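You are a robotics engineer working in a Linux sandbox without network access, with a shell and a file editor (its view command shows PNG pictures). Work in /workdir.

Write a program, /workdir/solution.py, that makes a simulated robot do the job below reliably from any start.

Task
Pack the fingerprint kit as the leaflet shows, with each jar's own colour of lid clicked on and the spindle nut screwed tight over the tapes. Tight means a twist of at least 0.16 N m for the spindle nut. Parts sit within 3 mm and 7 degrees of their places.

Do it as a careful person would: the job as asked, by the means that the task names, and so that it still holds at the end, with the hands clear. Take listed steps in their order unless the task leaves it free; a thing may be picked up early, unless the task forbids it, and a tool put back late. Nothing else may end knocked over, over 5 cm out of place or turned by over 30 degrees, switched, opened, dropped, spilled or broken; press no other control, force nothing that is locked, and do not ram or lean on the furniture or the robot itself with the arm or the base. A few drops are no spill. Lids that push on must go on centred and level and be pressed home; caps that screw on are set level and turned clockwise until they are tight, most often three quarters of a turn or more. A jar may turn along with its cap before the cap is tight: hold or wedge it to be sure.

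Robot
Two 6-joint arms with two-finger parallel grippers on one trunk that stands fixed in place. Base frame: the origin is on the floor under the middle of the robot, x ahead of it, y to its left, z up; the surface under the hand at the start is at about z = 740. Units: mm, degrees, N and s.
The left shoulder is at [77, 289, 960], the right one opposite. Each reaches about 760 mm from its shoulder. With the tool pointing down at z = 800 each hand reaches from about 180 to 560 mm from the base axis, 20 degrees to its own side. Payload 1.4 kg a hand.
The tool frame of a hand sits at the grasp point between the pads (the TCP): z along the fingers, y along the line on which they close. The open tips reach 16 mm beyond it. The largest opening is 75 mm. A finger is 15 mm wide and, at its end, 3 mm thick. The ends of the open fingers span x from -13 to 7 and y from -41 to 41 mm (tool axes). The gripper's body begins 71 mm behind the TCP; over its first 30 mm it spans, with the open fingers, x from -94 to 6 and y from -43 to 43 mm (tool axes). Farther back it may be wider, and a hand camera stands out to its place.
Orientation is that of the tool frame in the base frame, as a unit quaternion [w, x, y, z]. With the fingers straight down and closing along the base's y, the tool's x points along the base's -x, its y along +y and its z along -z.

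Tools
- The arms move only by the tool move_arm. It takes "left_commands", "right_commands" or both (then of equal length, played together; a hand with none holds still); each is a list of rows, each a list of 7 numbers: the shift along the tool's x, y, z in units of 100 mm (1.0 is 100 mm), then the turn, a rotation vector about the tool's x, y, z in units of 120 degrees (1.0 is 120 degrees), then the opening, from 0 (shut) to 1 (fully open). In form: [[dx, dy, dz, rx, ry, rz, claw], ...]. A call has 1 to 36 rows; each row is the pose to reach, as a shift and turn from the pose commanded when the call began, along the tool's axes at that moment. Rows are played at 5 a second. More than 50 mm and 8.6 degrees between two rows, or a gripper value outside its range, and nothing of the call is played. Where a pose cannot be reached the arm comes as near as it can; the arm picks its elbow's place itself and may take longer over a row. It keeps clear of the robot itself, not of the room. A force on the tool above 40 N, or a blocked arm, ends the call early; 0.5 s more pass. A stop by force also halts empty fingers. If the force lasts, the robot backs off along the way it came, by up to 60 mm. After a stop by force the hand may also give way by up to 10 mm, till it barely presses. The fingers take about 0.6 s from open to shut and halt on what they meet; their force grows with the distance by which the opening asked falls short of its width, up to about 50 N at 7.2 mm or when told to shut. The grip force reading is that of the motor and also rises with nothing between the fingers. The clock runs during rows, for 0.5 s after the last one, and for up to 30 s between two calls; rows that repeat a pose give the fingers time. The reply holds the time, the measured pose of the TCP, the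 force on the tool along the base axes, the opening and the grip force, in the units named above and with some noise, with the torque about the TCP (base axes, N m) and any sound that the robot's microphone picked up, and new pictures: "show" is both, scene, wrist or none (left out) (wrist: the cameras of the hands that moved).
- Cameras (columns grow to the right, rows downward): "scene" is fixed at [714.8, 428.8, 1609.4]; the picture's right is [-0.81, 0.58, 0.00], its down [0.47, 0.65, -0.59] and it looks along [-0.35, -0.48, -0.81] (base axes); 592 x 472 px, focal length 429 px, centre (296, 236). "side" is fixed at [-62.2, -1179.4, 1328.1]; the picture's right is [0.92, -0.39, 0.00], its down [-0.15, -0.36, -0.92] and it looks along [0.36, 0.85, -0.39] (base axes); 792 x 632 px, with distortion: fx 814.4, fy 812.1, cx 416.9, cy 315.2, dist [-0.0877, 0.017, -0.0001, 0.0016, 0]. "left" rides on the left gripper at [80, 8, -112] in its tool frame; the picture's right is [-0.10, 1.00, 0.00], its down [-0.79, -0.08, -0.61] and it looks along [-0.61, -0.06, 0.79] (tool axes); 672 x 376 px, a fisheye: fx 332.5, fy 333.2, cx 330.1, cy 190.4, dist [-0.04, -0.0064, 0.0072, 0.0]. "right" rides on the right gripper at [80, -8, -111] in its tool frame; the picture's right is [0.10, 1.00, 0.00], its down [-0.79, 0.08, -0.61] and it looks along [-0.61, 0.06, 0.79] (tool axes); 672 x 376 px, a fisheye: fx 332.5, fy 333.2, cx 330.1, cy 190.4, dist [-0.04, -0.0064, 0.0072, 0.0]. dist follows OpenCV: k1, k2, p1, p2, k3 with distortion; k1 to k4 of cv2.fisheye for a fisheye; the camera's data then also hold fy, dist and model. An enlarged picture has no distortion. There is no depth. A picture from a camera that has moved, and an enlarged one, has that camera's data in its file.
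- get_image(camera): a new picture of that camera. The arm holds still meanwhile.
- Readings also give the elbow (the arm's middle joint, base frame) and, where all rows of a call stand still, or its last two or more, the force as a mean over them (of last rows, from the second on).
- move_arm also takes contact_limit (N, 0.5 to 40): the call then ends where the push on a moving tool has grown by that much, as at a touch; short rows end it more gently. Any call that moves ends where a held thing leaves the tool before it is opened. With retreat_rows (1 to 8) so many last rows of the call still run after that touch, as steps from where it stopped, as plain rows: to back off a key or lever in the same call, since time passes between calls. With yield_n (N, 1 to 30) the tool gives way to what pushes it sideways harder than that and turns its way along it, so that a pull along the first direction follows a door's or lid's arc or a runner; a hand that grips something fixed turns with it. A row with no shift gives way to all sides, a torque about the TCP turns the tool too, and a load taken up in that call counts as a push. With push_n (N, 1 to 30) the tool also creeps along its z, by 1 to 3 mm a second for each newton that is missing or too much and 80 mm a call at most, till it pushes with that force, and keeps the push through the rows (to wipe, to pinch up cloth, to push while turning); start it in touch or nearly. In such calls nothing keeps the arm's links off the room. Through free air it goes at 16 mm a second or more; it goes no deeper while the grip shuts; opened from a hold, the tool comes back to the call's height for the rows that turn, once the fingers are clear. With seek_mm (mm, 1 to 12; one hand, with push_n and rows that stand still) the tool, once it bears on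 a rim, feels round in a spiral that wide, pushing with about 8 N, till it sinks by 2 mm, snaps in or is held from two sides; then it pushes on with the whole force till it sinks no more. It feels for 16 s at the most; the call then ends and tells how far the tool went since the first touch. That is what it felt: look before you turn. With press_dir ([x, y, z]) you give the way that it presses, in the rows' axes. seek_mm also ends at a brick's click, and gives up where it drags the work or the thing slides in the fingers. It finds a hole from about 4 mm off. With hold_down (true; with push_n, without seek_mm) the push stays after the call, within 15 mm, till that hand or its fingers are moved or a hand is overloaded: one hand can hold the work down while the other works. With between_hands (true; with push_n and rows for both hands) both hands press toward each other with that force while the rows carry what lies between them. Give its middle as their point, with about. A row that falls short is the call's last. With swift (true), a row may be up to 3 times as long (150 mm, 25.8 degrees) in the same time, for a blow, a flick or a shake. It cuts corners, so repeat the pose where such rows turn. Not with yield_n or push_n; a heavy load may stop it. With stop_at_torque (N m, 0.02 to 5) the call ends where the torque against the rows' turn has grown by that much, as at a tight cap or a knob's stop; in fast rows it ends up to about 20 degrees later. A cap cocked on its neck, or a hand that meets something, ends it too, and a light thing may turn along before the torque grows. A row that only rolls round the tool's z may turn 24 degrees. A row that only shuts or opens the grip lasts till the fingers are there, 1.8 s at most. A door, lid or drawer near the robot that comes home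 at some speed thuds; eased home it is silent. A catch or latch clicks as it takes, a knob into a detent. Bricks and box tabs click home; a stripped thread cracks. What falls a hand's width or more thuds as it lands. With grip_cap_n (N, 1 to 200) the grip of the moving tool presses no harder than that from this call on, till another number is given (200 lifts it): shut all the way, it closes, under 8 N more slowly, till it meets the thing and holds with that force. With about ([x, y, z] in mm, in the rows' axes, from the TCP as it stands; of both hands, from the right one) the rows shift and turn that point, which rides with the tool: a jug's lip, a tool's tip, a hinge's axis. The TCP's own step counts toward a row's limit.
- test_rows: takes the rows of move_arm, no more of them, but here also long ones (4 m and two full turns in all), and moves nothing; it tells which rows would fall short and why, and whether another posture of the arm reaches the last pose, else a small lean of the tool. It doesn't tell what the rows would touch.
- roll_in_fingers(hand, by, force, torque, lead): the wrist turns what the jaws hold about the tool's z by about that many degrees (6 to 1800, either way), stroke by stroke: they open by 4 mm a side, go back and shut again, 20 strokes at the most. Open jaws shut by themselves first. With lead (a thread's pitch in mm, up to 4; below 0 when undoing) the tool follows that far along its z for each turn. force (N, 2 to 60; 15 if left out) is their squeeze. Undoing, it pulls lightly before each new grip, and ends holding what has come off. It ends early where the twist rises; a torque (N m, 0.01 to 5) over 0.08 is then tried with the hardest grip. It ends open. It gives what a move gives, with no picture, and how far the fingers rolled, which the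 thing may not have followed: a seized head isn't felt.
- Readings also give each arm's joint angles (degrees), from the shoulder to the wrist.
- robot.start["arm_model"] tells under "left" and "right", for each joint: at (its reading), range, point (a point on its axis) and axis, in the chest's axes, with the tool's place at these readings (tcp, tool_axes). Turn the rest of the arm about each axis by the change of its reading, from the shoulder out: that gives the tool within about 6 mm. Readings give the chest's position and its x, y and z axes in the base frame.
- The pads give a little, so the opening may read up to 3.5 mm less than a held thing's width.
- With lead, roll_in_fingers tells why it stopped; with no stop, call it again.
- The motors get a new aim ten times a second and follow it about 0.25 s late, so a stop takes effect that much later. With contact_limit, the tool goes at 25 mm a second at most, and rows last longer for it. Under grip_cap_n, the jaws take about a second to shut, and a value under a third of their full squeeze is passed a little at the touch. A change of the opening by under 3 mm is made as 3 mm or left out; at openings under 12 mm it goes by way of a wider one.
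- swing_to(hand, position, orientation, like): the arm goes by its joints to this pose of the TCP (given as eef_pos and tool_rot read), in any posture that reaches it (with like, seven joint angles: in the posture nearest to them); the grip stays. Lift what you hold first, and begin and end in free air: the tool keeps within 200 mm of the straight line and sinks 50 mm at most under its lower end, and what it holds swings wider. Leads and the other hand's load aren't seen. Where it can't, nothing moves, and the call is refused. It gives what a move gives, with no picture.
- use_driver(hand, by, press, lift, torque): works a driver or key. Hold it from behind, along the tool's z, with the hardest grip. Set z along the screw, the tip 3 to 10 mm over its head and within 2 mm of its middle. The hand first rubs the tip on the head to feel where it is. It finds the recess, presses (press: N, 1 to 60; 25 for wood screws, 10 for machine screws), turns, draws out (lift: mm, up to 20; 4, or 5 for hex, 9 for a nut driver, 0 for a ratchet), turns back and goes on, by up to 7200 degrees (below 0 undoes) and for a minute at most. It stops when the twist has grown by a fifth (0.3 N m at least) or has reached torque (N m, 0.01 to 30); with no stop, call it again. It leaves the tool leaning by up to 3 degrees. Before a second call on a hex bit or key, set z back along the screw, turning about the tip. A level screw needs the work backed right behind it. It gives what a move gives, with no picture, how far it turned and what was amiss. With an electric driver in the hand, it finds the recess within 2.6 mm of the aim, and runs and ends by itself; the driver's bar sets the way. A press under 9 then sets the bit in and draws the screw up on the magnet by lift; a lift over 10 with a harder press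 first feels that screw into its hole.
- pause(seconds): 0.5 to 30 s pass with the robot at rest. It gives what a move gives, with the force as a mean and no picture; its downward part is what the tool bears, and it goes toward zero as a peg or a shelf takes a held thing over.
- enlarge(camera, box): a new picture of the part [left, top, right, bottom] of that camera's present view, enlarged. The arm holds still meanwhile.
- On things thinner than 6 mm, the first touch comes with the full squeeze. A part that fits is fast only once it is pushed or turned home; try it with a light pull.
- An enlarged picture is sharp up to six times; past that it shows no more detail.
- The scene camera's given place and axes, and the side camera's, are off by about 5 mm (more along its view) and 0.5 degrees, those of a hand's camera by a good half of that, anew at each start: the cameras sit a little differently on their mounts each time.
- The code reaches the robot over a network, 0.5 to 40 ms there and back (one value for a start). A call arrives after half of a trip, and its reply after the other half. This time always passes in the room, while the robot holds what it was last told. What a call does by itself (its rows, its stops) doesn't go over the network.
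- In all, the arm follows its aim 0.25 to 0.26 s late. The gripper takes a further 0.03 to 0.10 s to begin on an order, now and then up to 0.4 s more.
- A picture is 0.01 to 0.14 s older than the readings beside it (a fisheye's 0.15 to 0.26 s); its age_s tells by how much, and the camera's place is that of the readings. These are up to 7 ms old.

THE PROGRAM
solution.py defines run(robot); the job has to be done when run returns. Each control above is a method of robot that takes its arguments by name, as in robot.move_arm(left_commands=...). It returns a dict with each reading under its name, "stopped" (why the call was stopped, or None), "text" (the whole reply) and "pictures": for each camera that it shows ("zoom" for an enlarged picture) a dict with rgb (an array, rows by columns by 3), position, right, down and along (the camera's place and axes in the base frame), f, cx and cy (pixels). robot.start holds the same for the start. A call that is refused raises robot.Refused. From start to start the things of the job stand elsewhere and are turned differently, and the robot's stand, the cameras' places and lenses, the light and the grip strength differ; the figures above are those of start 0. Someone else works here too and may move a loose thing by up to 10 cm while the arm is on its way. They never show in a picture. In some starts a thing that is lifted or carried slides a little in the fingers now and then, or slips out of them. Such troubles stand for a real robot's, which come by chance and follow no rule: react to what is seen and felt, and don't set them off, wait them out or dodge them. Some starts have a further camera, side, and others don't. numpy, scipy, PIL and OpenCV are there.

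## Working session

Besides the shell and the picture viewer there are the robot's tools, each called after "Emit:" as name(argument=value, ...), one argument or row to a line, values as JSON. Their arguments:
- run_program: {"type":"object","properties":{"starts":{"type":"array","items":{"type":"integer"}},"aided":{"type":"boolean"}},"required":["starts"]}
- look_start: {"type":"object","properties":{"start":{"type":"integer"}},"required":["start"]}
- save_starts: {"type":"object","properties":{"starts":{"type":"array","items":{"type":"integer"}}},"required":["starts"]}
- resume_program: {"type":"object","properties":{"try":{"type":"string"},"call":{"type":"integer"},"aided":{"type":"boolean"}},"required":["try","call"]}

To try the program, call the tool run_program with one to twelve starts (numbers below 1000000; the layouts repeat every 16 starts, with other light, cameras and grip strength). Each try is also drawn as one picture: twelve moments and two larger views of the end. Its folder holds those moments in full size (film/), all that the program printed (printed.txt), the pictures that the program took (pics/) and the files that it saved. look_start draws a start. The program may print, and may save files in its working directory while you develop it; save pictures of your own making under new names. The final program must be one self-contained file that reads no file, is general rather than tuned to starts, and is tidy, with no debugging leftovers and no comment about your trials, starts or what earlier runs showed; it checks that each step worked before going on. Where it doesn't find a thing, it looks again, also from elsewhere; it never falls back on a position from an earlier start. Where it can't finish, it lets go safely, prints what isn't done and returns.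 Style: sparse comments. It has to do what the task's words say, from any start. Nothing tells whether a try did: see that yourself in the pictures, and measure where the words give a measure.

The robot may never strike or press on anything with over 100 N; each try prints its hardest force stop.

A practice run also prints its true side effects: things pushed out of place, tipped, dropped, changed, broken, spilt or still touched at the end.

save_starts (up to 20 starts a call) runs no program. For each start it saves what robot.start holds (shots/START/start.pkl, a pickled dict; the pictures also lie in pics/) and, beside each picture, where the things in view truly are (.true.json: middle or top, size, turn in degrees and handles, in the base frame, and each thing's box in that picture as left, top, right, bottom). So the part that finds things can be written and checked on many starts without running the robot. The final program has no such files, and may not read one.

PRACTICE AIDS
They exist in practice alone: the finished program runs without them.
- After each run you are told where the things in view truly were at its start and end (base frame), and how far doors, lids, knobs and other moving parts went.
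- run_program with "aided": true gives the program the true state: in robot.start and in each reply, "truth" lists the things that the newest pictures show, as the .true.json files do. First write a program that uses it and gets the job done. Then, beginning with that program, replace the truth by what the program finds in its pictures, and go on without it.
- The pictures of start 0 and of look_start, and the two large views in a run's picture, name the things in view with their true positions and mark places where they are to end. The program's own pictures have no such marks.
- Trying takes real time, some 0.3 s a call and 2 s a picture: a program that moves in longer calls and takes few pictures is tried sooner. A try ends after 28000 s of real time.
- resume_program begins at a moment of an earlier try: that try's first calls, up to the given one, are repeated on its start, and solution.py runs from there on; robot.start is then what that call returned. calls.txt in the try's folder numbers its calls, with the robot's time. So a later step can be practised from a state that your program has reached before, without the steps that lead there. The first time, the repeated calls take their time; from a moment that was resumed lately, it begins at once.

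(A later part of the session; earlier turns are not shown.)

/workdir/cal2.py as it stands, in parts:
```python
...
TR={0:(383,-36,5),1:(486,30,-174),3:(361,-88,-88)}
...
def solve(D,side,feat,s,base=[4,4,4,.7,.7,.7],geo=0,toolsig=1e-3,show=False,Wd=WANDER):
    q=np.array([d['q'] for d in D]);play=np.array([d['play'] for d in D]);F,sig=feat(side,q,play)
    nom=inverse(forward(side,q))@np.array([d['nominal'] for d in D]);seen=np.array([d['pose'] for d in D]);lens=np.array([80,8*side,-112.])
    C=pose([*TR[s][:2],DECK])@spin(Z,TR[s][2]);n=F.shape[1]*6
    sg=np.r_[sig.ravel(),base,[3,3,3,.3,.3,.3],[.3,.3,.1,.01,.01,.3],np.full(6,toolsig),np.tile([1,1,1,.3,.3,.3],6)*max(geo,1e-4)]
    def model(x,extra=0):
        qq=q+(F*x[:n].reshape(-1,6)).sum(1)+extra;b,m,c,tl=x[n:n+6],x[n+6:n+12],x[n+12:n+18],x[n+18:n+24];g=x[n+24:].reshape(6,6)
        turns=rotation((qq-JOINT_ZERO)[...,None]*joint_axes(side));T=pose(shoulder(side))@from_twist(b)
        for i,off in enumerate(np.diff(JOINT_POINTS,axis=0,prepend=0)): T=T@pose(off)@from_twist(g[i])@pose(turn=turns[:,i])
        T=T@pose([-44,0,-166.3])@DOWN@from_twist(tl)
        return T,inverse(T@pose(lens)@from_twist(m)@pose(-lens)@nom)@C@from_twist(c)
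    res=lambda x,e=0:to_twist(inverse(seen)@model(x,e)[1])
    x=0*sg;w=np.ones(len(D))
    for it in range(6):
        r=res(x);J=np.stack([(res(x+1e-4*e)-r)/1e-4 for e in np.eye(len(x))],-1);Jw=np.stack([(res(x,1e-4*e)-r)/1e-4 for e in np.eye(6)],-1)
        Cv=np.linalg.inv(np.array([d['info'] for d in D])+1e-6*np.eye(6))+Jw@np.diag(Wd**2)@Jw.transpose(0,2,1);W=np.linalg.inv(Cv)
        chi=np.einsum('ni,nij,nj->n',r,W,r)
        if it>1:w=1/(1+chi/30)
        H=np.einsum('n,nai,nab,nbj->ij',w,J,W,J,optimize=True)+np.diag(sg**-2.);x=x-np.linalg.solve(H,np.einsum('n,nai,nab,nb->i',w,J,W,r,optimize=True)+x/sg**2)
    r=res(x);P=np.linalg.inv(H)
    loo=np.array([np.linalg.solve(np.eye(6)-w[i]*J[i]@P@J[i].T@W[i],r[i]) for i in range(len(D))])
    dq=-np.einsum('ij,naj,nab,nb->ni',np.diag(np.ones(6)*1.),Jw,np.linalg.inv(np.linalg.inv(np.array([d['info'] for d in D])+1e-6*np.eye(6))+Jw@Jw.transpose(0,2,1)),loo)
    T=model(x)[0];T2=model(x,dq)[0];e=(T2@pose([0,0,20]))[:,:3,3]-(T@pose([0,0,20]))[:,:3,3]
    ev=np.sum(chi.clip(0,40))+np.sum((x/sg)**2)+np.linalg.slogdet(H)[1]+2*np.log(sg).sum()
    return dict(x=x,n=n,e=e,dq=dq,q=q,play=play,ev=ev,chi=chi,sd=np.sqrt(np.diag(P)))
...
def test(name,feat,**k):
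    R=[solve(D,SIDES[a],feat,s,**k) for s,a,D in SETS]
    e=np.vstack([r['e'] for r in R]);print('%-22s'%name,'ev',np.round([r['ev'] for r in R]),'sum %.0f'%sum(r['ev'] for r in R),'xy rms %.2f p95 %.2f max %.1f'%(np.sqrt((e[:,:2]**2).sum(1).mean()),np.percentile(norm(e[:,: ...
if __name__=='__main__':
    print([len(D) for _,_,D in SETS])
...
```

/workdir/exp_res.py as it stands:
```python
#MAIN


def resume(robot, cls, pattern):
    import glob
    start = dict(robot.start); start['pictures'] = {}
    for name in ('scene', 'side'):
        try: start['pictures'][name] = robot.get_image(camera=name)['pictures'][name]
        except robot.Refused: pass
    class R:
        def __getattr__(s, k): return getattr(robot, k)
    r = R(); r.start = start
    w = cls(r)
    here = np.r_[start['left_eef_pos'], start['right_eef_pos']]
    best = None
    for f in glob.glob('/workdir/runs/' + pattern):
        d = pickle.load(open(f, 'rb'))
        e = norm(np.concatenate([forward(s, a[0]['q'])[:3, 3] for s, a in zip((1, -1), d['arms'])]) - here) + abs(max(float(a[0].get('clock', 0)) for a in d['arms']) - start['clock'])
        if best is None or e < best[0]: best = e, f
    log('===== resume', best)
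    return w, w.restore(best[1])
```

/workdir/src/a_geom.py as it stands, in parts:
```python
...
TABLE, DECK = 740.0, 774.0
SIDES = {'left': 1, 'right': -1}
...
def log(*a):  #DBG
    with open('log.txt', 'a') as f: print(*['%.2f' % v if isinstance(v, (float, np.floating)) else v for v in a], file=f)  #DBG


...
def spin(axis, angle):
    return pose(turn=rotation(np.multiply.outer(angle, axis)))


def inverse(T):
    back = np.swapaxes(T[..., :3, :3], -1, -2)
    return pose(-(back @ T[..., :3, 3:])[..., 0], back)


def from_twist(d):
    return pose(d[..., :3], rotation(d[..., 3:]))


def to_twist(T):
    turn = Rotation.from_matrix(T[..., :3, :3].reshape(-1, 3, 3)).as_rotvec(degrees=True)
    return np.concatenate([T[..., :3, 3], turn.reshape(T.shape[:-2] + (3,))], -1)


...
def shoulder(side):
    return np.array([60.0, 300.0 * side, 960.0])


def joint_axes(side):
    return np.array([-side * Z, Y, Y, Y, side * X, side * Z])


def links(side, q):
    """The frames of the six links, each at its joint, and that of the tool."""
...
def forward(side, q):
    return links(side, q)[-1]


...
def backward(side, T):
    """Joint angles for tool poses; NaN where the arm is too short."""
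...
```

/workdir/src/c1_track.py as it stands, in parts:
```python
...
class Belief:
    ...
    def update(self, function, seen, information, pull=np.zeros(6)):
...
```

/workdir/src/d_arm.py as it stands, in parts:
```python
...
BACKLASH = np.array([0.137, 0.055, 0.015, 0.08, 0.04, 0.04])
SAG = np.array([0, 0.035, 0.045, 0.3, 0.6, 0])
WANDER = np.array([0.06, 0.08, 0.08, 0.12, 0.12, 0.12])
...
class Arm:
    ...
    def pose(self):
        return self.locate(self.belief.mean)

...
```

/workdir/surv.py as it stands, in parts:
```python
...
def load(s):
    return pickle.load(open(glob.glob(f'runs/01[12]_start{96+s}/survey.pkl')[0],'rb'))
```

```bash
cd /workdir; cat > t12.py <<'E'
from cal2 import *
R=pickle.load(open('v/refits.pkl','rb'))
TR.update({2:(481,-86,-87)})
import sys
for run,a in [('023_start2','right'),('023_start34','right'),('023_start2','left'),('021_start1','left'),('021_start1','right')]:
  side=SIDES[a];t=TR[int(run.split('start')[1])%16];C=pose([*t[:2],DECK])@spin(Z,t[2]);print(run,a)
  for d in sorted(R[run,a],key=lambda d:-d['q'][2]):
    if d['q'][2]>80 and run.startswith('021') or d['count']<250: continue
    Rd=forward(side,d['q']);T=C@inverse(d['pose'])@inverse(inverse(Rd)@d['nominal']);sw=spin(Z,side*d['q'][0])[:3,:3]
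    e=T[:3,3]-Rd[:3,3];rot=to_twist(T@inverse(Rd))[3:]
    print(d['shot'],d['q'].round(0),'e',e.round(1),'rot',(sw@rot).round(1),'dq',(backward(side,T)-d['q']).round(1))
E
python3 t12.py
```

```text
023_start2 right
16 [ -7.  -8. 115.  72.  90.  -7.] e [-1.6  2.3  1.3] rot [-1.   5.3 -3.2] dq [ 0.5  4.5 -3.2  4.   0.8  3.7]
18 [ 47.   5. 109.  30.  90.  -2.] e [  3.9 -21.9 -16.4] rot [ 0.2  6.5 -3.3] dq [-2.6  3.  -2.1  5.6  0.4  0.6]
23 [-37.   9.  97.  69.  90. -30.] e [ 0.3 16.7 -1.1] rot [-0.1  5.8 -3. ] dq [ 2.1  3.6 -3.4  5.6  0.2  5.1]
17 [36.  9. 97. 69. 90. 12.] e [  0.1 -15.7  -0.4] rot [-1.2  6.2 -3.1] dq [-1.9  3.7 -3.6  6.   1.4  1.1]
22 [-17.  23.  84.  67.  90. -95.] e [-1.6  7.1 -6.5] rot [ 0.2  5.3 -3.2] dq [ 0.9  5.  -6.1  6.4 -0.   4.2]
19 [ 48.  30.  79.  72. 102. -65.] e [  8.  -18.7   0.3] rot [-1.9  4.6 -3.2] dq [-2.1  3.6 -4.5  5.8  1.9  1.2]
20 [14. 26. 78. 70. 89. 70.] e [-3.9 -4.3 -4.1] rot [-1.1  6.  -2.9] dq [-0.1  4.5 -5.9  7.4  1.2  2.8]
46 [ 14.  41.  72.  67.  90. -18.] e [-5.1 -5.9  2.2] rot [-1.4  5.8 -2.7] dq [-0.4  4.9 -7.7  8.5  1.3  2.4]
47 [ 14.  43.  69.  69.  90. -18.] e [-5.8 -4.4  2.4] rot [-1.3  5.4 -2.7] dq [-0.2  4.6 -7.4  8.2  1.1  2.6]
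57 [ 30.  40.  68.  72.  90. -18.] e [  0.5 -13.    2.6] rot [-1.5  5.6 -2.9] dq [-1.2  5.1 -8.   8.5  1.5  1.8]
21 [-3. 33. 68. 65. 89. -6.] e [-9.1  3.3 -2.5] rot [-0.5  5.8 -3.2] dq [ 0.5  4.4 -6.5  8.   1.1  3.5]
48 [ 14.  45.  65.  70.  90. -18.] e [-7.5 -4.7  2.3] rot [-1.4  5.6 -2.6] dq [-0.1  4.5 -7.3  8.3  1.3  2.5]
58 [ 29.  43.  64.  73.  90. -18.] e [ -1.6 -14.    2.7] rot [-1.6  5.6 -3. ] dq [-1.2  4.8 -7.6  8.5  1.6  1.9]
59 [ 29.  44.  61.  74.  90. -18.] e [ -3.1 -12.8   2.2] rot [-1.5  5.7 -2.9] dq [-1.   4.9 -7.9  8.7  1.5  2. ]
49 [ 14.  47.  61.  72.  90. -18.] e [-9.7 -4.7  2.4] rot [-1.3  5.7 -2.8] dq [-0.1  4.3 -7.   8.4  1.1  2.7]
50 [ 14.  50.  57.  74.  90. -18.] e [-10.9  -5.    1.8] rot [-1.4  5.8 -2.7] dq [-0.1  4.4 -7.1  8.5  1.3  2.7]
60 [ 29.  47.  56.  77.  90. -18.] e [ -5.3 -12.6   1.9] rot [-1.6  5.8 -2.8] dq [-0.8  4.8 -7.6  8.7  1.5  2.1]
61 [ 29.  50.  52.  79.  90. -18.] e [ -7.8 -11.2   1.4] rot [-1.5  5.8 -2.8] dq [-0.5  4.7 -7.6  8.7  1.4  2.4]
51 [ 14.  52.  51.  76.  90. -18.] e [-13.4  -3.4   1.4] rot [-1.2  5.8 -2.7] dq [ 0.1  4.1 -6.7  8.3  1.1  2.8]
62 [ 29.  51.  50.  79.  90. -18.] e [ -8.7 -11.8   1. ] rot [-1.6  5.9 -2.7] dq [-0.5  4.6 -7.3  8.7  1.5  2.3]
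52 [ 14.  53.  50.  77.  90. -18.] e [-14.5  -3.2   1.1] rot [-1.4  5.8 -2.4] dq [ 0.3  3.9 -6.2  8.1  1.3  2.8]
53 [ 14.  55.  46.  79.  90. -18.] e [-16.   -2.8   0.6] rot [-1.2  5.9 -2.6] dq [ 0.3  3.8 -5.9  8.   1.1  2.9]
63 [ 29.  53.  46.  81.  90. -18.] e [-10.9 -10.4   1. ] rot [-1.4  6.  -2.6] dq [-0.2  4.7 -7.5  8.9  1.3  2.5]
64 [ 29.  54.  44.  81.  90. -18.] e [-11.8 -10.3   0.1] rot [-1.5  6.  -2.5] dq [-0.1  4.6 -7.3  8.7  1.4  2.5]
54 [ 14.  57.  43.  80.  90. -18.] e [-17.4  -2.5   0.8] rot [-1.4  6.  -2.4] dq [ 0.4  3.7 -5.8  8.1  1.2  2.9]
65 [ 29.  56.  40.  81.  90. -18.] e [-14.5  -8.9  -1.2] rot [-1.3  6.  -2.5] dq [ 0.1  4.3 -6.7  8.4  1.3  2.6]
55 [ 14.  59.  39.  81.  90. -18.] e [-19.   -1.3  -0.3] rot [-1.2  6.  -2.4] dq [ 0.5  3.4 -5.1  7.7  1.1  3. ]
56 [ 14.  61.  35.  81.  90. -18.] e [-21.4  -0.9  -1.6] rot [-1.2  6.1 -2.2] dq [ 0.7  3.  -4.4  7.5  1.1  2.9]
023_start34 right
16 [ -7.  -8. 115.  73.  90.  -7.] e [-1.4  2.7 -0.2] rot [-1.1  4.9 -3.4] dq [ 0.6  4.3 -2.7  3.4  0.9  4.1]
18 [ 47.   4. 111.  29.  90.  -1.] e [  6.4 -21.1 -18.9] rot [ 0.3  6.4 -3.5] dq [-2.9  3.5 -1.9  4.8  0.2  0.6]
17 [35.  8. 98. 69. 89. 11.] e [  0.8 -15.   -3. ] rot [-1.4  5.8 -3.2] dq [-1.9  3.7 -3.   5.1  1.6  1.2]
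23 [-38.   9.  97.  69.  90. -31.] e [ 1.8 17.2 -4.2] rot [-0.   5.5 -3.1] dq [ 2.3  3.4 -2.5  4.6  0.1  5.4]
22 [-18.  22.  84.  68.  90. -96.] e [-1.3  7.7 -7.1] rot [ 0.1  5.1 -3.3] dq [ 1.1  4.8 -5.6  5.9  0.1  4.4]
19 [ 47.  29.  81.  71. 102. -65.] e [  9.7 -18.5  -2.8] rot [-1.9  4.4 -3.4] dq [-2.3  3.8 -4.1  4.9  1.9  1.2]
20 [13. 25. 81. 68. 89. 69.] e [-3.5 -3.5 -6.7] rot [-1.2  5.9 -2.9] dq [ 0.1  4.5 -5.3  6.7  1.3  2.9]
46 [ 14.  41.  72.  67.  90. -18.] e [-4.2 -7.2 -1.1] rot [-1.3  5.5 -3.1] dq [-0.6  4.9 -6.9  7.5  1.3  2.5]
21 [-4. 33. 69. 65. 89. -6.] e [-8.2  2.9 -5.7] rot [-0.3  5.8 -3.5] dq [ 0.3  4.4 -5.8  7.1  1.   3.7]
57 [ 30.  40.  68.  71.  90. -18.] e [  1.5 -14.2  -0.9] rot [-1.8  5.3 -3.4] dq [-1.4  4.9 -6.9  7.3  1.8  2.1]
47 [ 14.  43.  68.  69.  90. -18.] e [-5.4 -5.9 -0.1] rot [-1.3  5.3 -3.1] dq [-0.4  4.6 -6.8  7.5  1.2  2.7]
58 [ 29.  43.  64.  73.  90. -18.] e [  0.3 -13.4  -0.8] rot [-1.7  5.4 -3.2] dq [-1.2  5.1 -7.4  7.7  1.6  2.1]
48 [ 14.  45.  64.  71.  90. -18.] e [-6.7 -6.1 -0.9] rot [-1.4  5.3 -2.9] dq [-0.4  4.6 -6.7  7.4  1.3  2.7]
59 [ 29.  45.  61.  75.  90. -18.] e [ -1.7 -13.   -0.9] rot [-1.5  5.6 -3.1] dq [-1.1  5.2 -7.7  8.1  1.4  2.1]
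49 [ 14.  47.  61.  72.  90. -18.] e [-8.5 -4.9 -0.8] rot [-1.3  5.4 -3. ] dq [-0.2  4.5 -6.6  7.6  1.2  2.8]
60 [ 29.  47.  57.  76.  90. -18.] e [ -3.1 -13.   -0.9] rot [-1.5  5.8 -3. ] dq [-1.   5.4 -8.2  8.6  1.4  2.1]
50 [ 14.  50.  57.  74.  90. -18.] e [-10.2  -5.2  -1.4] rot [-1.4  5.5 -2.8] dq [-0.1  4.3 -6.2  7.4  1.3  2.8]
51 [ 14.  52.  52.  76.  90. -18.] e [-12.4  -3.5  -1.7] rot [-1.2  5.5 -2.8] dq [ 0.1  4.1 -5.9  7.4  1.1  2.9]
61 [ 29.  50.  51.  79.  90. -18.] e [ -5.8 -11.2  -0.9] rot [-1.2  6.1 -2.9] dq [-0.7  5.9 -9.3  9.4  1.1  2.2]
62 [ 29.  51.  49.  80.  90. -18.] e [ -7.7 -11.6  -1.9] rot [-1.7  5.7 -2.8] dq [-0.5  4.6 -6.7  7.8  1.6  2.4]
52 [ 14.  54.  49.  77.  90. -18.] e [-13.6  -3.4  -1.6] rot [-1.4  5.6 -2.6] dq [ 0.2  4.  -5.8  7.5  1.2  2.9]
53 [ 14.  56.  46.  79.  90. -18.] e [-15.2  -2.6  -2. ] rot [-1.2  5.7 -2.7] dq [ 0.3  3.7 -5.3  7.3  1.1  3. ]
63 [ 29.  53.  45.  81.  90. -18.] e [-10.1 -10.2  -2.3] rot [-1.5  5.8 -2.8] dq [-0.3  4.5 -6.6  7.9  1.3  2.6]
64 [ 29.  55.  43.  81.  90. -18.] e [-11.9 -10.   -3.4] rot [-1.6  5.8 -2.6] dq [-0.1  4.2 -5.9  7.6  1.5  2.6]
54 [ 14.  57.  42.  80.  90. -18.] e [-16.6  -2.1  -2.3] rot [-1.4  5.7 -2.5] dq [ 0.4  3.6 -4.9  7.1  1.2  3. ]
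65 [ 29.  56.  39.  81.  90. -19.] e [-13.6  -9.1  -4.5] rot [-1.3  5.7 -2.7] dq [ 0.   3.9 -5.4  7.2  1.3  2.7]
55 [ 14.  59.  39.  81.  90. -18.] e [-18.2  -0.6  -3.5] rot [-1.2  5.8 -2.4] dq [ 0.6  3.3 -4.2  6.8  1.1  3.1]
56 [ 14.  62.  34.  81.  90. -18.] e [-19.7  -0.7  -5.1] rot [-1.2  5.8 -2.4] dq [ 0.7  2.9 -3.4  6.3  1.2  3. ]
023_start2 left
8 [ -7.  -8. 115.  73.  90.  -7.] e [ 1.5  1.4 -1.8] rot [-0.2  2.6  1. ] dq [-0.6  2.9 -1.6  1.4 -0.2  0.4]
10 [ 46.   5. 110.  32.  90.  -0.] e [ 5.3 11.8 -8.9] rot [0.1 3.6 1.1] dq [-1.8  2.2 -1.7  3.  -0.3 -0.7]
15 [-37.  10.  97.  71.  90. -28.] e [ 0.9 -6.6 -3.3] rot [-0.4  2.9  0.5] dq [ 0.7  2.1 -1.3  2.2 -0.4  1.2]
11 [ 47.  30.  80.  74. 103. -63.] e [ 7.1  8.3 -1.5] rot [0.7 2.4 1.2] dq [-1.4  2.5 -2.9  2.8  0.7 -0.1]
36 [ 36.  41.  70.  69.  90. -18.] e [ 4.   8.8 -0.8] rot [0.7 3.1 0.8] dq [-1.   3.2 -4.6  4.6  0.7 -0.3]
37 [ 36.  43.  67.  71.  90. -18.] e [ 4.3  8.8 -1. ] rot [0.6 2.9 1. ] dq [-1.1  3.1 -4.6  4.4  0.6 -0.1]
13 [-3. 34. 66. 69. 90. -4.] e [-3.3  0.3 -1. ] rot [0.  2.9 0.9] dq [-0.1  2.6 -3.9  4.2  0.1  0.8]
38 [ 36.  45.  63.  73.  90. -18.] e [ 4.4  9.1 -1.1] rot [0.7 2.9 0.9] dq [-1.1  3.3 -4.9  4.5  0.7 -0.1]
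39 [ 36.  47.  59.  74.  90. -18.] e [ 3.9  8.6 -1.1] rot [0.5 3.  0.9] dq [-1.   3.5 -5.4  4.9  0.6 -0.1]
40 [ 36.  50.  54.  76.  90. -18.] e [ 4.2  9.  -1.1] rot [0.7 2.9 0.9] dq [-1.   3.7 -5.9  5.1  0.7 -0.1]
41 [ 35.  53.  49.  79.  90. -18.] e [ 3.   8.  -1.2] rot [0.6 2.9 0.9] dq [-0.8  4.1 -6.7  5.5  0.6  0.1]
42 [ 35.  54.  46.  80.  90. -18.] e [ 3.2  8.5 -1. ] rot [0.7 3.  0.8] dq [-0.9  4.6 -7.7  6.1  0.7 -0.1]
43 [ 35.  55.  44.  81.  90. -18.] e [ 2.8  8.4 -1.1] rot [0.6 3.  0.9] dq [-0.9  4.9 -8.4  6.5  0.6  0. ]
44 [ 36.  58.  39.  83.  90. -18.] e [ 2.6  9.1 -1.6] rot [0.8 2.9 0.8] dq [-0.9  5.2 -9.1  6.7  0.8  0. ]
45 [ 35.  60.  34.  83.  90. -18.] e [ 0.5  8.6 -2.2] rot [0.6 2.9 0.9] dq [-0.7  5.3 -9.3  6.9  0.6  0.2]
021_start1 left
11 [ 47.  31.  79.  74. 102. -62.] e [ 8.2 10.7  4.9] rot [ 1.5  3.2 -1.1] dq [-1.3  2.  -3.2  3.9  1.7 -2.2]
12 [13. 28. 77. 72. 89. 75.] e [-4.5  1.8  1.4] rot [ 1.3  3.2 -1.6] dq [ 0.5  2.5 -4.2  5.   1.2 -1.2]
52 [ 34.  42.  76.  59.  89. -69.] e [ 4.2 10.8  2.8] rot [ 1.6  3.4 -1.3] dq [-0.8  2.5 -4.6  5.5  1.6 -2.1]
62 [ 39.  40.  75.  63. 108.  95.] e [0.7 7.8 0.6] rot [ 1.5  3.5 -1.1] dq [-0.3  2.4 -4.2  4.8  1.5 -1.5]
41 [ 55.  41.  74.  71. 117. 110.] e [4.2 9.3 0.4] rot [ 1.5  3.7 -1.3] dq [-0.5  2.1 -3.3  4.   1.7 -1.8]
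43 [41. 37. 74. 66. 98. 89.] e [-0.6  7.8 -0.3] rot [ 1.7  3.4 -1.5] dq [-0.1  2.3 -3.9  4.8  1.6 -1.6]
75 [48. 39. 71. 50. 98. 29.] e [ 1.6 14.7 -4. ] rot [ 1.8  3.8 -0.8] dq [-0.7  1.6 -2.3  4.2  1.2 -2.1]
58 [ 36.  44.  70.  62.  79. -80.] e [ 4.3 11.   0.7] rot [ 1.9  3.2 -1.4] dq [-0.7  2.9 -5.2  5.9  1.8 -2.3]
64 [ 49.  48.  68.  54. 133.  81.] e [ 1.5  9.8 -1.6] rot [ 1.5  4.3 -0.8] dq [-0.5  2.1 -3.3  4.1  1.3 -2. ]
71 [ 36.  50.  66.  56. 133.  86.] e [-1.7  3.2 -0. ] rot [ 1.3  4.  -1.1] dq [ 0.2  2.6 -4.6  5.   1.2 -1.4]
38 [ 46.  44.  66.  71. 133.  97.] e [0.9 5.6 0.9] rot [ 1.4  4.  -1. ] dq [-0.1  2.7 -4.4  4.7  1.4 -1.5]
13 [-3. 35. 65. 69. 89. -1.] e [-5.5 -0.2  2.7] rot [ 1.2  3.3 -1.1] dq [ 0.5  2.5 -4.7  5.5  1.1 -0.8]
60 [32. 48. 64. 58. 95. 41.] e [-1.3 10.5  0.7] rot [ 1.6  3.5 -1. ] dq [-0.4  2.3 -4.5  5.4  1.4 -1.6]
48 [ 36.  46.  64.  58. 106.  63.] e [-1.5  9.2 -1. ] rot [ 1.5  3.7 -0.9] dq [-0.3  2.5 -4.5  5.3  1.3 -1.5]
49 [ 39.  51.  63.  69. 102. -64.] e [6.5 9.9 5.6] rot [ 1.4  3.4 -1.2] dq [-0.9  2.9 -5.7  5.8  1.6 -2. ]
66 [ 52.  48.  61.  68.  88. -32.] e [ 7.7 15.8  1.9] rot [ 1.7  3.5 -1.1] dq [-1.2  2.1 -3.6  5.   1.7 -2.4]
45 [  24.   46.   58.   79.   59. -101.] e [ 3.7  8.5 -1.6] rot [ 1.7  2.6 -1.3] dq [-0.5  4.4 -7.6  6.9  1.9 -2. ]
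50 [ 40.  48.  58.  71.  88. -67.] e [ 5.4 11.7  3.2] rot [ 1.8  3.3 -1.2] dq [-0.8  3.3 -6.2  6.2  1.7 -2.1]
72 [ 32.  49.  57.  71.  88. -57.] e [ 3.5 11.4  2.8] rot [ 1.5  3.4 -1.1] dq [-0.8  3.6 -6.8  6.6  1.5 -1.9]
36 [ 43.  55.  57.  69. 133.  97.] e [-0.   4.8  0.2] rot [ 1.4  4.1 -1.3] dq [ 0.   3.2 -5.5  5.2  1.4 -1.7]
63 [ 51.  55.  57.  68. 103. -78.] e [7.1 9.4 3.7] rot [ 1.7  3.7 -1.4] dq [-0.8  3.  -5.7  5.9  1.8 -2.2]
46 [ 26.  53.  55.  66.  79. -75.] e [ 2.7 10.7  0.5] rot [ 1.6  3.2 -1.1] dq [-0.7  4.2 -7.9  7.3  1.5 -2. ]
37 [ 43.  51.  55.  78. 102. -59.] e [ 7.2 10.8  5.2] rot [ 1.4  3.3 -1.1] dq [-1.   3.2 -6.   5.8  1.7 -2. ]
40 [ 38.  51.  53.  70. 103. -97.] e [5.  9.3 1. ] rot [ 1.7  3.7 -1. ] dq [-0.7  4.  -7.3  6.6  1.6 -1.9]
79 [32. 52. 53. 53. 97. 25.] e [-4.2  8.5 -3.1] rot [ 1.7  3.7 -1. ] dq [-0.   2.6 -4.6  5.5  1.3 -1.5]
67 [ 22.  54.  51.  72.  88. 102.] e [-3.5  2.2 -0.8] rot [ 1.4  3.  -1.5] dq [ 0.4  3.7 -7.2  6.5  1.4 -1.2]
78 [ 40.  56.  45.  80. 118. 101.] e [0.3 6.5 0.4] rot [ 1.4  3.7 -1.2] dq [-0.1  4.6 -8.5  6.9  1.5 -1.4]
73 [ 36.  62.  40.  75.  89. -10.] e [-0.3 14.5  1.9] rot [ 1.3  3.6 -1. ] dq [-0.8  3.5 -6.6  6.7  1.3 -1.9]
76 [40. 62. 37. 78. 89. 65.] e [-3.5 11.4 -1.3] rot [ 1.7  3.5 -1.3] dq [-0.1  3.6 -6.9  6.8  1.7 -1.5]
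54 [ 43.  62.  36.  78.  88. -98.] e [ 2.7 11.3 -0.2] rot [ 1.8  3.6 -1.2] dq [ -0.6   6.8 -13.3  10.1   1.8  -1.9]
021_start1 right
116 [ 52.  37.  78.  72. 118. 106.] e [0.5 5.9 0.4] rot [-1.6  0.6  1.9] dq [ 1.1  1.4 -2.1  1.   1.7 -0.7]
88 [  35.   38.   78.   77.   60. -112.] e [ 6.2 -0.9 -0.3] rot [-1.7 -1.3  2. ] dq [ 0.2  0.3 -0.9  0.1  2.  -1.7]
19 [ 45.  33.  77.  78. 101. -62.] e [2.6 3.  3.7] rot [-1.5 -0.   1.8] dq [ 0.8  0.3 -0.9  0.4  1.6 -0.9]
115 [  51.   34.   77.   69.   88. -100.] e [4.2 1.3 2.7] rot [-1.9  0.1  1.9] dq [ 0.4  0.7 -1.4  0.9  1.9 -1.5]
111 [ 57.  40.  76.  52. 116.  69.] e [-3.8  4.3 -0.3] rot [-2.1  0.8  1.8] dq [ 1.4  0.9 -1.1  0.7  1.9 -0.9]
95 [ 34.  42.  72.  64.  74. 100.] e [ 0.9  3.5 -0.3] rot [-2.1 -0.7  1.8] dq [ 1.   0.7 -1.8  0.7  2.1 -1. ]
81 [ 52.  40.  72.  69.  88. -78.] e [2.7 1.3 2.8] rot [-1.9  0.2  2.1] dq [ 0.6  0.5 -1.1  0.9  1.9 -1.5]
98 [  50.   44.   69.   67.   88. -106.] e [4.6 0.9 2.3] rot [-1.9  0.   1.9] dq [ 0.3  0.6 -1.3  0.8  1.9 -1.6]
124 [38. 41. 68. 64. 95. 48.] e [-2.4  3.5  0.8] rot [-1.8 -0.1  2.1] dq [ 1.3  0.1 -0.5  0.2  1.7 -1. ]
120 [  45.   45.   68.   67.   88. -103.] e [3.5 1.3 2.9] rot [-2.  -0.1  2. ] dq [ 0.5  0.4 -1.   0.6  2.  -1.6]
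105 [ 39.  45.  68.  65.  73. 103.] e [ 0.8  2.4 -0. ] rot [-2.1 -0.6  1.8] dq [ 0.8  0.6 -1.8  0.9  2.1 -1.2]
97 [ 56.  49.  67.  55. 133.  81.] e [-2.9  4.9 -0.2] rot [-1.9  1.2  1.6] dq [ 1.2  1.3 -1.8  1.1  1.8 -0.9]
107 [ 42.  48.  67.  66.  88. -95.] e [ 3.7 -0.2  3.2] rot [-1.8 -0.1  1.9] dq [ 0.3  0.2 -0.7  0.5  1.8 -1.6]
108 [38. 44. 66. 69. 98. 85.] e [-1.7  5.6  0.3] rot [-1.8  0.2  2.2] dq [ 1.4  0.9 -1.8  1.   1.8 -0.8]
103 [ 50.  50.  65.  38. 126.  53.] e [-3.8  2.6 -0.5] rot [-2.3  1.2  1.2] dq [ 1.1  0.7 -0.7  0.5  2.1 -1.4]
106 [36. 46. 64. 70. 88. 78.] e [-2.   5.4 -0.2] rot [-1.8 -0.2  2.2] dq [ 1.4  0.7 -1.5  0.7  1.8 -0.8]
122 [43. 43. 63. 72. 98. 80.] e [-0.8  4.5  0.4] rot [-2.   0.1  2. ] dq [ 1.2  1.  -2.   1.   2.  -0.9]
82 [  33.   52.   62.   77.   44. -103.] e [ 3.6 -0.2 -3.4] rot [-1.8 -1.5  2.1] dq [ 0.4  0.6 -1.   0.3  2.1 -1.9]
123 [ 46.  49.  62.  56.  73. -46.] e [ 0.5 -0.9 -0.4] rot [-2.3 -0.5  1.7] dq [ 0.7 -0.4  0.6 -0.3  2.  -1.6]
102 [ 47.  47.  62.  58.  73. -46.] e [ 0.9 -0.9 -0.6] rot [-2.3 -0.6  1.8] dq [ 0.6 -0.4  0.8 -0.5  2.  -1.7]
21 [-4. 38. 62. 73. 89. -1.] e [-3.8  3.8  3.8] rot [-1.5 -0.2  1.9] dq [ 1.1 -1.3  1.3 -0.1  1.4 -1. ]
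89 [43. 47. 61. 72. 88. 70.] e [-1.3  4.3 -0.2] rot [-1.9 -0.2  2.3] dq [ 1.2  0.9 -1.8  0.8  1.9 -1. ]
101 [ 49.  51.  58.  68. 103. -98.] e [2.6 1.5 3.8] rot [-1.9  0.4  1.8] dq [ 0.4  0.4 -1.1  0.7  1.9 -1.5]
117 [48. 51. 58. 70. 98. 88.] e [-1.5  5.4 -0.2] rot [-1.9  0.1  2.2] dq [ 1.2  1.2 -2.3  1.   1.9 -1. ]
93 [ 53.  49.  56.  76.  88. -68.] e [3.5 0.6 0.9] rot [-1.9  0.3  1.9] dq [ 0.4  0.9 -1.5  1.   1.9 -1.5]
86 [35. 52. 55. 73. 88. 48.] e [-0.4  2.4  0.4] rot [-1.9 -0.3  2. ] dq [ 1.   0.4 -1.   0.4  1.9 -0.9]
94 [  40.   50.   54.   76.   88. -112.] e [2.3 3.  3.1] rot [-1.9 -0.1  2.2] dq [ 0.7  0.6 -1.6  0.8  1.9 -1.5]
99 [ 46.  56.  54.  72. 103. -81.] e [1.3 3.5 4.1] rot [-1.8  0.4  2.2] dq [ 0.8  0.5 -1.2  0.8  1.8 -1.4]
109 [  50.   52.   52.   70.  102. -109.] e [1.2 4.4 4. ] rot [-2.1  0.3  2. ] dq [ 0.8  0.8 -1.8  1.   2.  -1.5]
91 [ 43.  53.  49.  78.  88. -20.] e [0.2 0.8 1. ] rot [-1.7  0.   2. ] dq [ 0.8  0.2 -0.4  0.3  1.7 -1.2]
85 [ 54.  56.  48.  76. 118.  91.] e [-3.1  6.4 -1.6] rot [-1.8  1.   2. ] dq [ 1.3  2.2 -3.6  1.9  1.8 -0.8]
87 [ 36.  51.  47.  75. 107.  73.] e [-2.5  5.4 -0.7] rot [-1.9  0.6  1.9] dq [ 1.3  1.2 -2.   1.1  1.8 -0.8]
84 [35. 57. 47. 75. 73. 93.] e [ 0.7  3.3 -2. ] rot [-2.  -0.6  1.9] dq [ 0.9  1.5 -3.1  1.3  2.  -1.1]
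96 [ 56.  58.  46.  76.  88. -43.] e [ 2.1 -0.1  0.1] rot [-1.9  0.1  2. ] dq [ 0.5  0.3 -0.4  0.2  1.9 -1.5]
92 [ 54.  54.  44.  81. 118.  90.] e [-1.5  5.4 -1.7] rot [-1.8  1.1  1.8] dq [ 1.1  2.6 -4.2  2.3  1.8 -0.9]
114 [ 40.  59.  38.  75.  69. -64.] e [ 0.8 -0.7 -2.1] rot [-2.2 -0.4  1.9] dq [ 0.6 -0.1  0.5 -0.2  2.  -1.7]
110 [ 32.  62.  37.  77.  74. 109.] e [ 1.3  3.3 -2. ] rot [-2.1 -0.5  1.8] dq [ 0.8  2.5 -5.1  2.4  2.1 -1.2]
100 [ 38.  64.  34.  79.  78. -72.] e [ 2.1 -0.2  0.1] rot [-2.1 -0.2  2.1] dq [ 0.5  0.4 -0.8  0.5  2.  -1.7]
```

```bash
cd /workdir
cat > cal3.py <<'E'
from cal2 import TR,pickle
from h_job import *
TR.update({2:(481,-86,-87)})
RF=pickle.load(open('v/refits.pkl','rb'))
SETS=[(int(r.split('start')[1])%16,a,D) for (r,a),D in RF.items() if not r.startswith(('022','024'))]
def jac(side,q):
    *fr,tool=links(side,q)
    ax=np.stack([T[...,:3,:3]@a for T,a in zip(fr,joint_axes(side))],-2);pts=np.stack([T[...,:3,3] for T in fr],-2)
    return np.swapaxes(np.concatenate([np.cross(ax,tool[...,None,:3,3]-pts)*np.pi/180,ax],-1),-1,-2),tool
def weight_of(side,q):
    *frames,tool=links(side,q)
    reach=np.hypot(*np.moveaxis(np.array(frames+[tool])[...,:2,3]-shoulder(side)[:2],-1,0));hand=(reach[4]+reach[6])/2
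    return np.stack([0*hand,11*reach[2]+9*reach[3]+13*hand-33*reach[1],9*(reach[3]-reach[2])+13*(hand-reach[2]),12*(hand-reach[3]),700*np.cos(np.radians(q[...,4])),0*hand],-1)/1000
def corr(side,q,b):
    J,tool=jac(side,q)
    tw=np.concatenate([b[...,None,:3]+np.cross(np.radians(b[...,None,3:]),tool[...,:3,3]-shoulder(side)),b[...,None,3:]+0*q[...,:3]],-1)
    return np.linalg.solve(J,tw[...,None])[...,0]
def make(at,cap,ordn,power=1,cart=False):
    def f(side,q,b,qr=None):
        d=0*q
        for it in range(1 if at==0 else 5):
            d=corr(side,q+at*d,b);s=np.minimum(1,cap/(norm(d,ordn,axis=-1,keepdims=True)+1e-9))**power;d=d*s
        if cart: return pose(shoulder(side))@from_twist(s*b[...,None,:])@pose(-shoulder(side))@forward(side,q)
        return forward(side,q+d)
    return f
def rigid(side,q,b,qr=None): return (pose(shoulder(side))@from_twist(b)@pose(-shoulder(side)))[...,None,:,:]@forward(side,q)
def solve(D,side,s,place,stretch=0,base=[12,8,6,.5,.9,.3],Wd=WANDER,x0=None,extra=None):
    q=np.array([d['q'] for d in D]);play=np.array([d['play'] for d in D]);w_=weight_of(side,q)
    F=[1+0*q,play,w_]+[np.maximum(o-q[:,2:3],0)/16+0*q for o in (68,50)][:2*(stretch>0)]
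    sig=[[1,1,1,3.5,3,3],0.02+BACKLASH/4,0.03+SAG/4]+[stretch*np.array([.35,.35,.8,.4,.2,.2])]*2*(stretch>0)
    if extra: f,s_=extra(side,q);F+=f;sig+=s_
    F=np.stack(F,1);sig=np.array(sig,float);q0=q+SAG*w_-BACKLASH*play
    nom=inverse(forward(side,q))@np.array([d['nominal'] for d in D]);seen=np.array([d['pose'] for d in D]);lens=np.array([80,8*side,-112.])
    C=pose([*TR[s][:2],DECK])@spin(Z,TR[s][2]);n=F.shape[1]*6
    sg=np.r_[sig.ravel(),base,[3,3,3,.3,.3,.3],[.3,.3,.1,.01,.01,.3]]
    def model(x,e=0):
        qq=q0+(F*x[...,None,:n].reshape(x.shape[:-1]+(1,-1,6))).sum(-2)+e;b,m,c=x[...,n:n+6],x[...,None,n+6:n+12],x[...,None,n+12:n+18]
        T=place(side,qq,b,q)
        return T,inverse(T@pose(lens)@from_twist(m)@pose(-lens)@nom)@C@from_twist(c)
    res=lambda x,e=0:to_twist(inverse(seen)@model(x,e)[1])
    x=0*sg;w=np.ones(len(D));I=np.linalg.inv(np.array([d['info'] for d in D])+1e-6*np.eye(6))
    for it in range(7):
        r=res(x);J=np.moveaxis((res(x+1e-4*np.eye(len(x)))-r)/1e-4,0,-1);Jw=np.stack([(res(x,1e-4*e)-r)/1e-4 for e in np.eye(6)],-1)
        W=np.linalg.inv(I+Jw@np.diag(Wd**2)@Jw.transpose(0,2,1));chi=np.einsum('ni,nij,nj->n',r,W,r)
        if it>2:w=1/(1+chi/30)
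        H=np.einsum('n,nai,nab,nbj->ij',w,J,W,J,optimize=True)+np.diag(sg**-2.);x=x-np.linalg.solve(H,np.einsum('n,nai,nab,nb->i',w,J,W,r,optimize=True)+x/sg**2)
    r=res(x);P=np.linalg.inv(H);chi=np.einsum('ni,nij,nj->n',r,W,r)
    loo=np.array([np.linalg.solve(np.eye(6)-w[i]*J[i]@P@J[i].T@W[i],r[i]) for i in range(len(D))])
    dq=-np.einsum('naj,nab,nb->nj',Jw,np.linalg.inv(I+Jw@Jw.transpose(0,2,1)),loo)
    T=model(x)[0];T2=model(x,dq)[0];e=(T2@pose([0,0,20]))[:,:3,3]-(T@pose([0,0,20]))[:,:3,3]
    ev=np.sum(chi.clip(0,40))+np.sum((x/sg)**2)+np.linalg.slogdet(H)[1]+2*np.log(sg).sum()-np.linalg.slogdet(W)[1].sum()+20*len(D)
    return dict(x=x,n=n,e=e,dq=dq,q=q,play=play,ev=ev,chi=chi,sd=np.sqrt(np.diag(P)))
def test(name,place,**k):
    R=[solve(D,SIDES[a],s,place,**k) for s,a,D in SETS]
    e=np.vstack([r['e'] for r in R]);print('%-22s'%name,'ev',np.round([r['ev'] for r in R]).astype(int),'sum %.0f'%sum(r['ev'] for r in R),'xy rms %.2f p95 %.2f max %.1f'%(np.sqrt((e[:,:2]**2).sum(1).mean()),np.percentile(norm(e[:,:2],axis=1),95),norm(e[:,:2],axis=1).max()),'dq',np.vstack([r['dq'] for r in R]).std(0),flush=True);return R
if __name__=='__main__':
    print([(s,a,len(D)) for s,a,D in SETS])
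    test('rigid',rigid);test('stretch',rigid,stretch=1)
    for at in (0,.5,1):
        for cap in (5,7,9): test(f'at {at} cap {cap}',make(at,cap,np.inf))
E
PYTHONPATH=src timeout 550 python3 cal3.py
```

```text
Traceback (most recent call last):
  File "/workdir/cal3.py", line 1, in <module>
    from cal2 import TR,pickle
  File "/workdir/cal2.py", line 3, in <module>
    from h_job import *
  File "/workdir/src/h_job.py", line 1, in <module>
    from g_plan import *
  File "/workdir/src/g_plan.py", line 1, in <module>
    from f_survey import *
  File "/workdir/src/f_survey.py", line 1, in <module>
    from e_world import *
  File "/workdir/src/e_world.py", line 1, in <module>
    from d_arm import *
  File "/workdir/src/d_arm.py", line 1, in <module>
    from c2_detect import *
  File "/workdir/src/c2_detect.py", line 1, in <module>
    from c1_track import *
  File "/workdir/src/c1_track.py", line 1, in <module>
    from b_shapes import *
  File "/workdir/src/b_shapes.py", line 1, in <module>
    from a_geom import *
  File "/workdir/src/a_geom.py", line 4, in <module>
    import cv2
ModuleNotFoundError: No module named 'cv2'
```

```bash
cd /workdir; timeout 550 python3 cal3.py
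```

```text
[(0, 'left', 50), (0, 'right', 48), (1, 'left', 51), (1, 'right', 49), (3, 'left', 49), (3, 'right', 52), (2, 'left', 16), (2, 'right', 28), (2, 'left', 16), (2, 'right', 28), (2, 'left', 16), (2, 'right', 28)]
rigid                  ev [ 581  634  712  523  523  523  251 1117  251 1201  254 1195] sum 7766 xy rms 2.47 p95 5.98 max 12.7 dq [0.22 0.37 0.72 0.3  0.13 0.2 ]
stretch                ev [598 585 644 552 550 534 272 672 265 649 273 665] sum 6258 xy rms 1.22 p95 2.45 max 5.5 dq [0.11 0.24 0.4  0.26 0.12 0.13]
at 0 cap 5             ev [581 590 619 522 525 522 250 594 252 901 256 650] sum 6262 xy rms 1.47 p95 2.66 max 10.6 dq [0.18 0.21 0.36 0.24 0.13 0.2 ]
at 0 cap 7             ev [581 527 566 522 525 522 243 446 245 424 249 455] sum 5305 xy rms 0.84 p95 1.68 max 3.6 dq [0.1  0.15 0.24 0.19 0.11 0.11]
at 0 cap 9             ev [581 530 562 522 525 522 241 456 243 394 248 396] sum 5222 xy rms 0.84 p95 1.66 max 3.6 dq [0.08 0.15 0.22 0.18 0.1  0.1 ]
at 0.5 cap 5           ev [581 604 626 523 523 523 256 611 259 590 260 891] sum 6247 xy rms 1.44 p95 2.49 max 9.6 dq [0.19 0.2  0.35 0.24 0.13 0.21]
at 0.5 cap 7           ev [ 581  537  575  523  523  523  248  473  251  559  255 1174] sum 6222 xy rms 1.61 p95 3.41 max 11.9 dq [0.16 0.27 0.38 0.35 0.12 0.17]
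at 0.5 cap 9           ev [ 581  531  573  523  523  523  246  418  251 1210  253  920] sum 6553 xy rms 1.76 p95 4.00 max 11.1 dq [0.17 0.26 0.44 0.25 0.12 0.18]
at 1 cap 5             ev [582 623 637 525 523 523 262 629 265 590 270 682] sum 6112 xy rms 1.27 p95 2.15 max 7.0 dq [0.18 0.18 0.3  0.23 0.13 0.2 ]
at 1 cap 7             ev [582 567 600 525 523 523 256 520 262 490 262 545] sum 5655 xy rms 1.02 p95 1.91 max 5.0 dq [0.13 0.16 0.26 0.21 0.11 0.15]
at 1 cap 9             ev [582 580 621 525 523 523 258 482 267 445 266 509] sum 5581 xy rms 1.03 p95 2.02 max 4.2 dq [0.11 0.18 0.29 0.21 0.11 0.14]
```

```bash
cd /workdir; cat > t13.py <<'E'
from cal3 import *
import cal3
def mk(cap,ordn=np.inf,where='off',clip=False,damp=0,total=0):
    def f(side,q,b,qr):
        qq=q if where=='off' else qr+0*q
        J,tool=jac(side,qq)
        tw=np.concatenate([b[...,None,:3]+np.cross(np.radians(b[...,None,3:]),tool[...,:3,3]-shoulder(side)),b[...,None,3:]+0*q[...,:3]],-1)
        if damp:
            S=np.array([1,1,1,*[17.45*total]*3]) if total else np.array([1,1,1,17.45,17.45,17.45])
            Js=J*S[:,None];d=np.linalg.solve(np.swapaxes(Js,-1,-2)@Js+(damp*17.45)**2*np.eye(6),np.swapaxes(Js,-1,-2)@(tw*S)[...,None])[...,0]
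        else: d=np.linalg.solve(J,tw[...,None])[...,0]
        d=np.clip(d,-cap,cap) if clip else d*np.minimum(1,cap/(norm(d,ordn,axis=-1,keepdims=True)+1e-9))
        return forward(side,q+d)
    return f
if __name__=='__main__':
  for cap in (8,9,10,11): test(f'off {cap}',mk(cap))
  for cap in (7,8,9,10): test(f'read {cap}',mk(cap,where='read'))
  for cap in (9,11,13): test(f'euclid {cap}',mk(cap,2))
  test('clip 8',mk(8,clip=True))
  for d in (.01,.02,.03): test(f'damp {d}',mk(8,damp=d))
E
timeout 570 python3 t13.py
```

```text
off 8                  ev [581 522 561 522 525 522 241 462 243 397 248 413] sum 5240 xy rms 0.83 p95 1.61 max 3.4 dq [0.09 0.15 0.22 0.18 0.1  0.1 ]
off 9                  ev [581 530 562 522 525 522 241 456 243 394 248 396] sum 5222 xy rms 0.84 p95 1.66 max 3.6 dq [0.08 0.15 0.22 0.18 0.1  0.1 ]
off 10                 ev [581 545 569 522 525 522 242 461 242 414 247 405] sum 5277 xy rms 0.88 p95 1.70 max 3.8 dq [0.09 0.15 0.22 0.18 0.1  0.1 ]
off 11                 ev [581 565 581 522 525 522 242 458 242 455 247 441] sum 5383 xy rms 0.91 p95 1.76 max 3.8 dq [0.11 0.15 0.23 0.19 0.1  0.11]
read 7                 ev [582 518 565 523 526 523 244 507 246 425 250 463] sum 5372 xy rms 0.92 p95 1.82 max 4.8 dq [0.1  0.16 0.24 0.19 0.1  0.11]
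read 8                 ev [582 510 560 523 526 523 243 410 244 400 249 420] sum 5190 xy rms 0.80 p95 1.54 max 3.4 dq [0.08 0.15 0.22 0.18 0.1  0.1 ]
read 9                 ev [582 515 560 523 526 523 243 399 244 394 249 403] sum 5162 xy rms 0.77 p95 1.47 max 2.9 dq [0.08 0.14 0.21 0.18 0.1  0.1 ]
read 10                ev [582 526 566 523 526 523 243 409 243 408 248 406] sum 5204 xy rms 0.78 p95 1.48 max 3.2 dq [0.08 0.14 0.21 0.18 0.1  0.11]
euclid 9               ev [ 581  522  563  522  525  522  243  422  244  586  249 1133] sum 6113 xy rms 1.45 p95 3.20 max 10.2 dq [0.14 0.21 0.35 0.22 0.12 0.16]
euclid 11              ev [581 530 563 522 525 522 241 405 243 396 247 397] sum 5174 xy rms 0.79 p95 1.59 max 3.2 dq [0.08 0.14 0.21 0.18 0.1  0.1 ]
euclid 13              ev [581 554 578 522 525 522 242 478 242 441 247 428] sum 5362 xy rms 0.92 p95 1.76 max 4.3 dq [0.1  0.16 0.23 0.18 0.1  0.11]
clip 8                 ev [ 581  638  708  522  525  522  247 1104  247 1110  252 1155] sum 7614 xy rms 2.79 p95 5.70 max 20.7 dq [0.19 0.38 0.53 0.32 0.13 0.16]
damp 0.01              ev [581 523 561 522 524 523 241 404 242 529 248 937] sum 5834 xy rms 1.29 p95 2.48 max 9.6 dq [0.13 0.19 0.31 0.2  0.11 0.14]
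damp 0.02              ev [583 530 569 521 524 523 241 406 238 406 245 415] sum 5201 xy rms 0.82 p95 1.57 max 4.0 dq [0.08 0.15 0.22 0.18 0.1  0.1 ]
damp 0.03              ev [586 560 604 522 529 525 242 427 236 439 246 439] sum 5355 xy rms 0.91 p95 1.70 max 4.5 dq [0.09 0.15 0.24 0.18 0.1  0.1 ]
```

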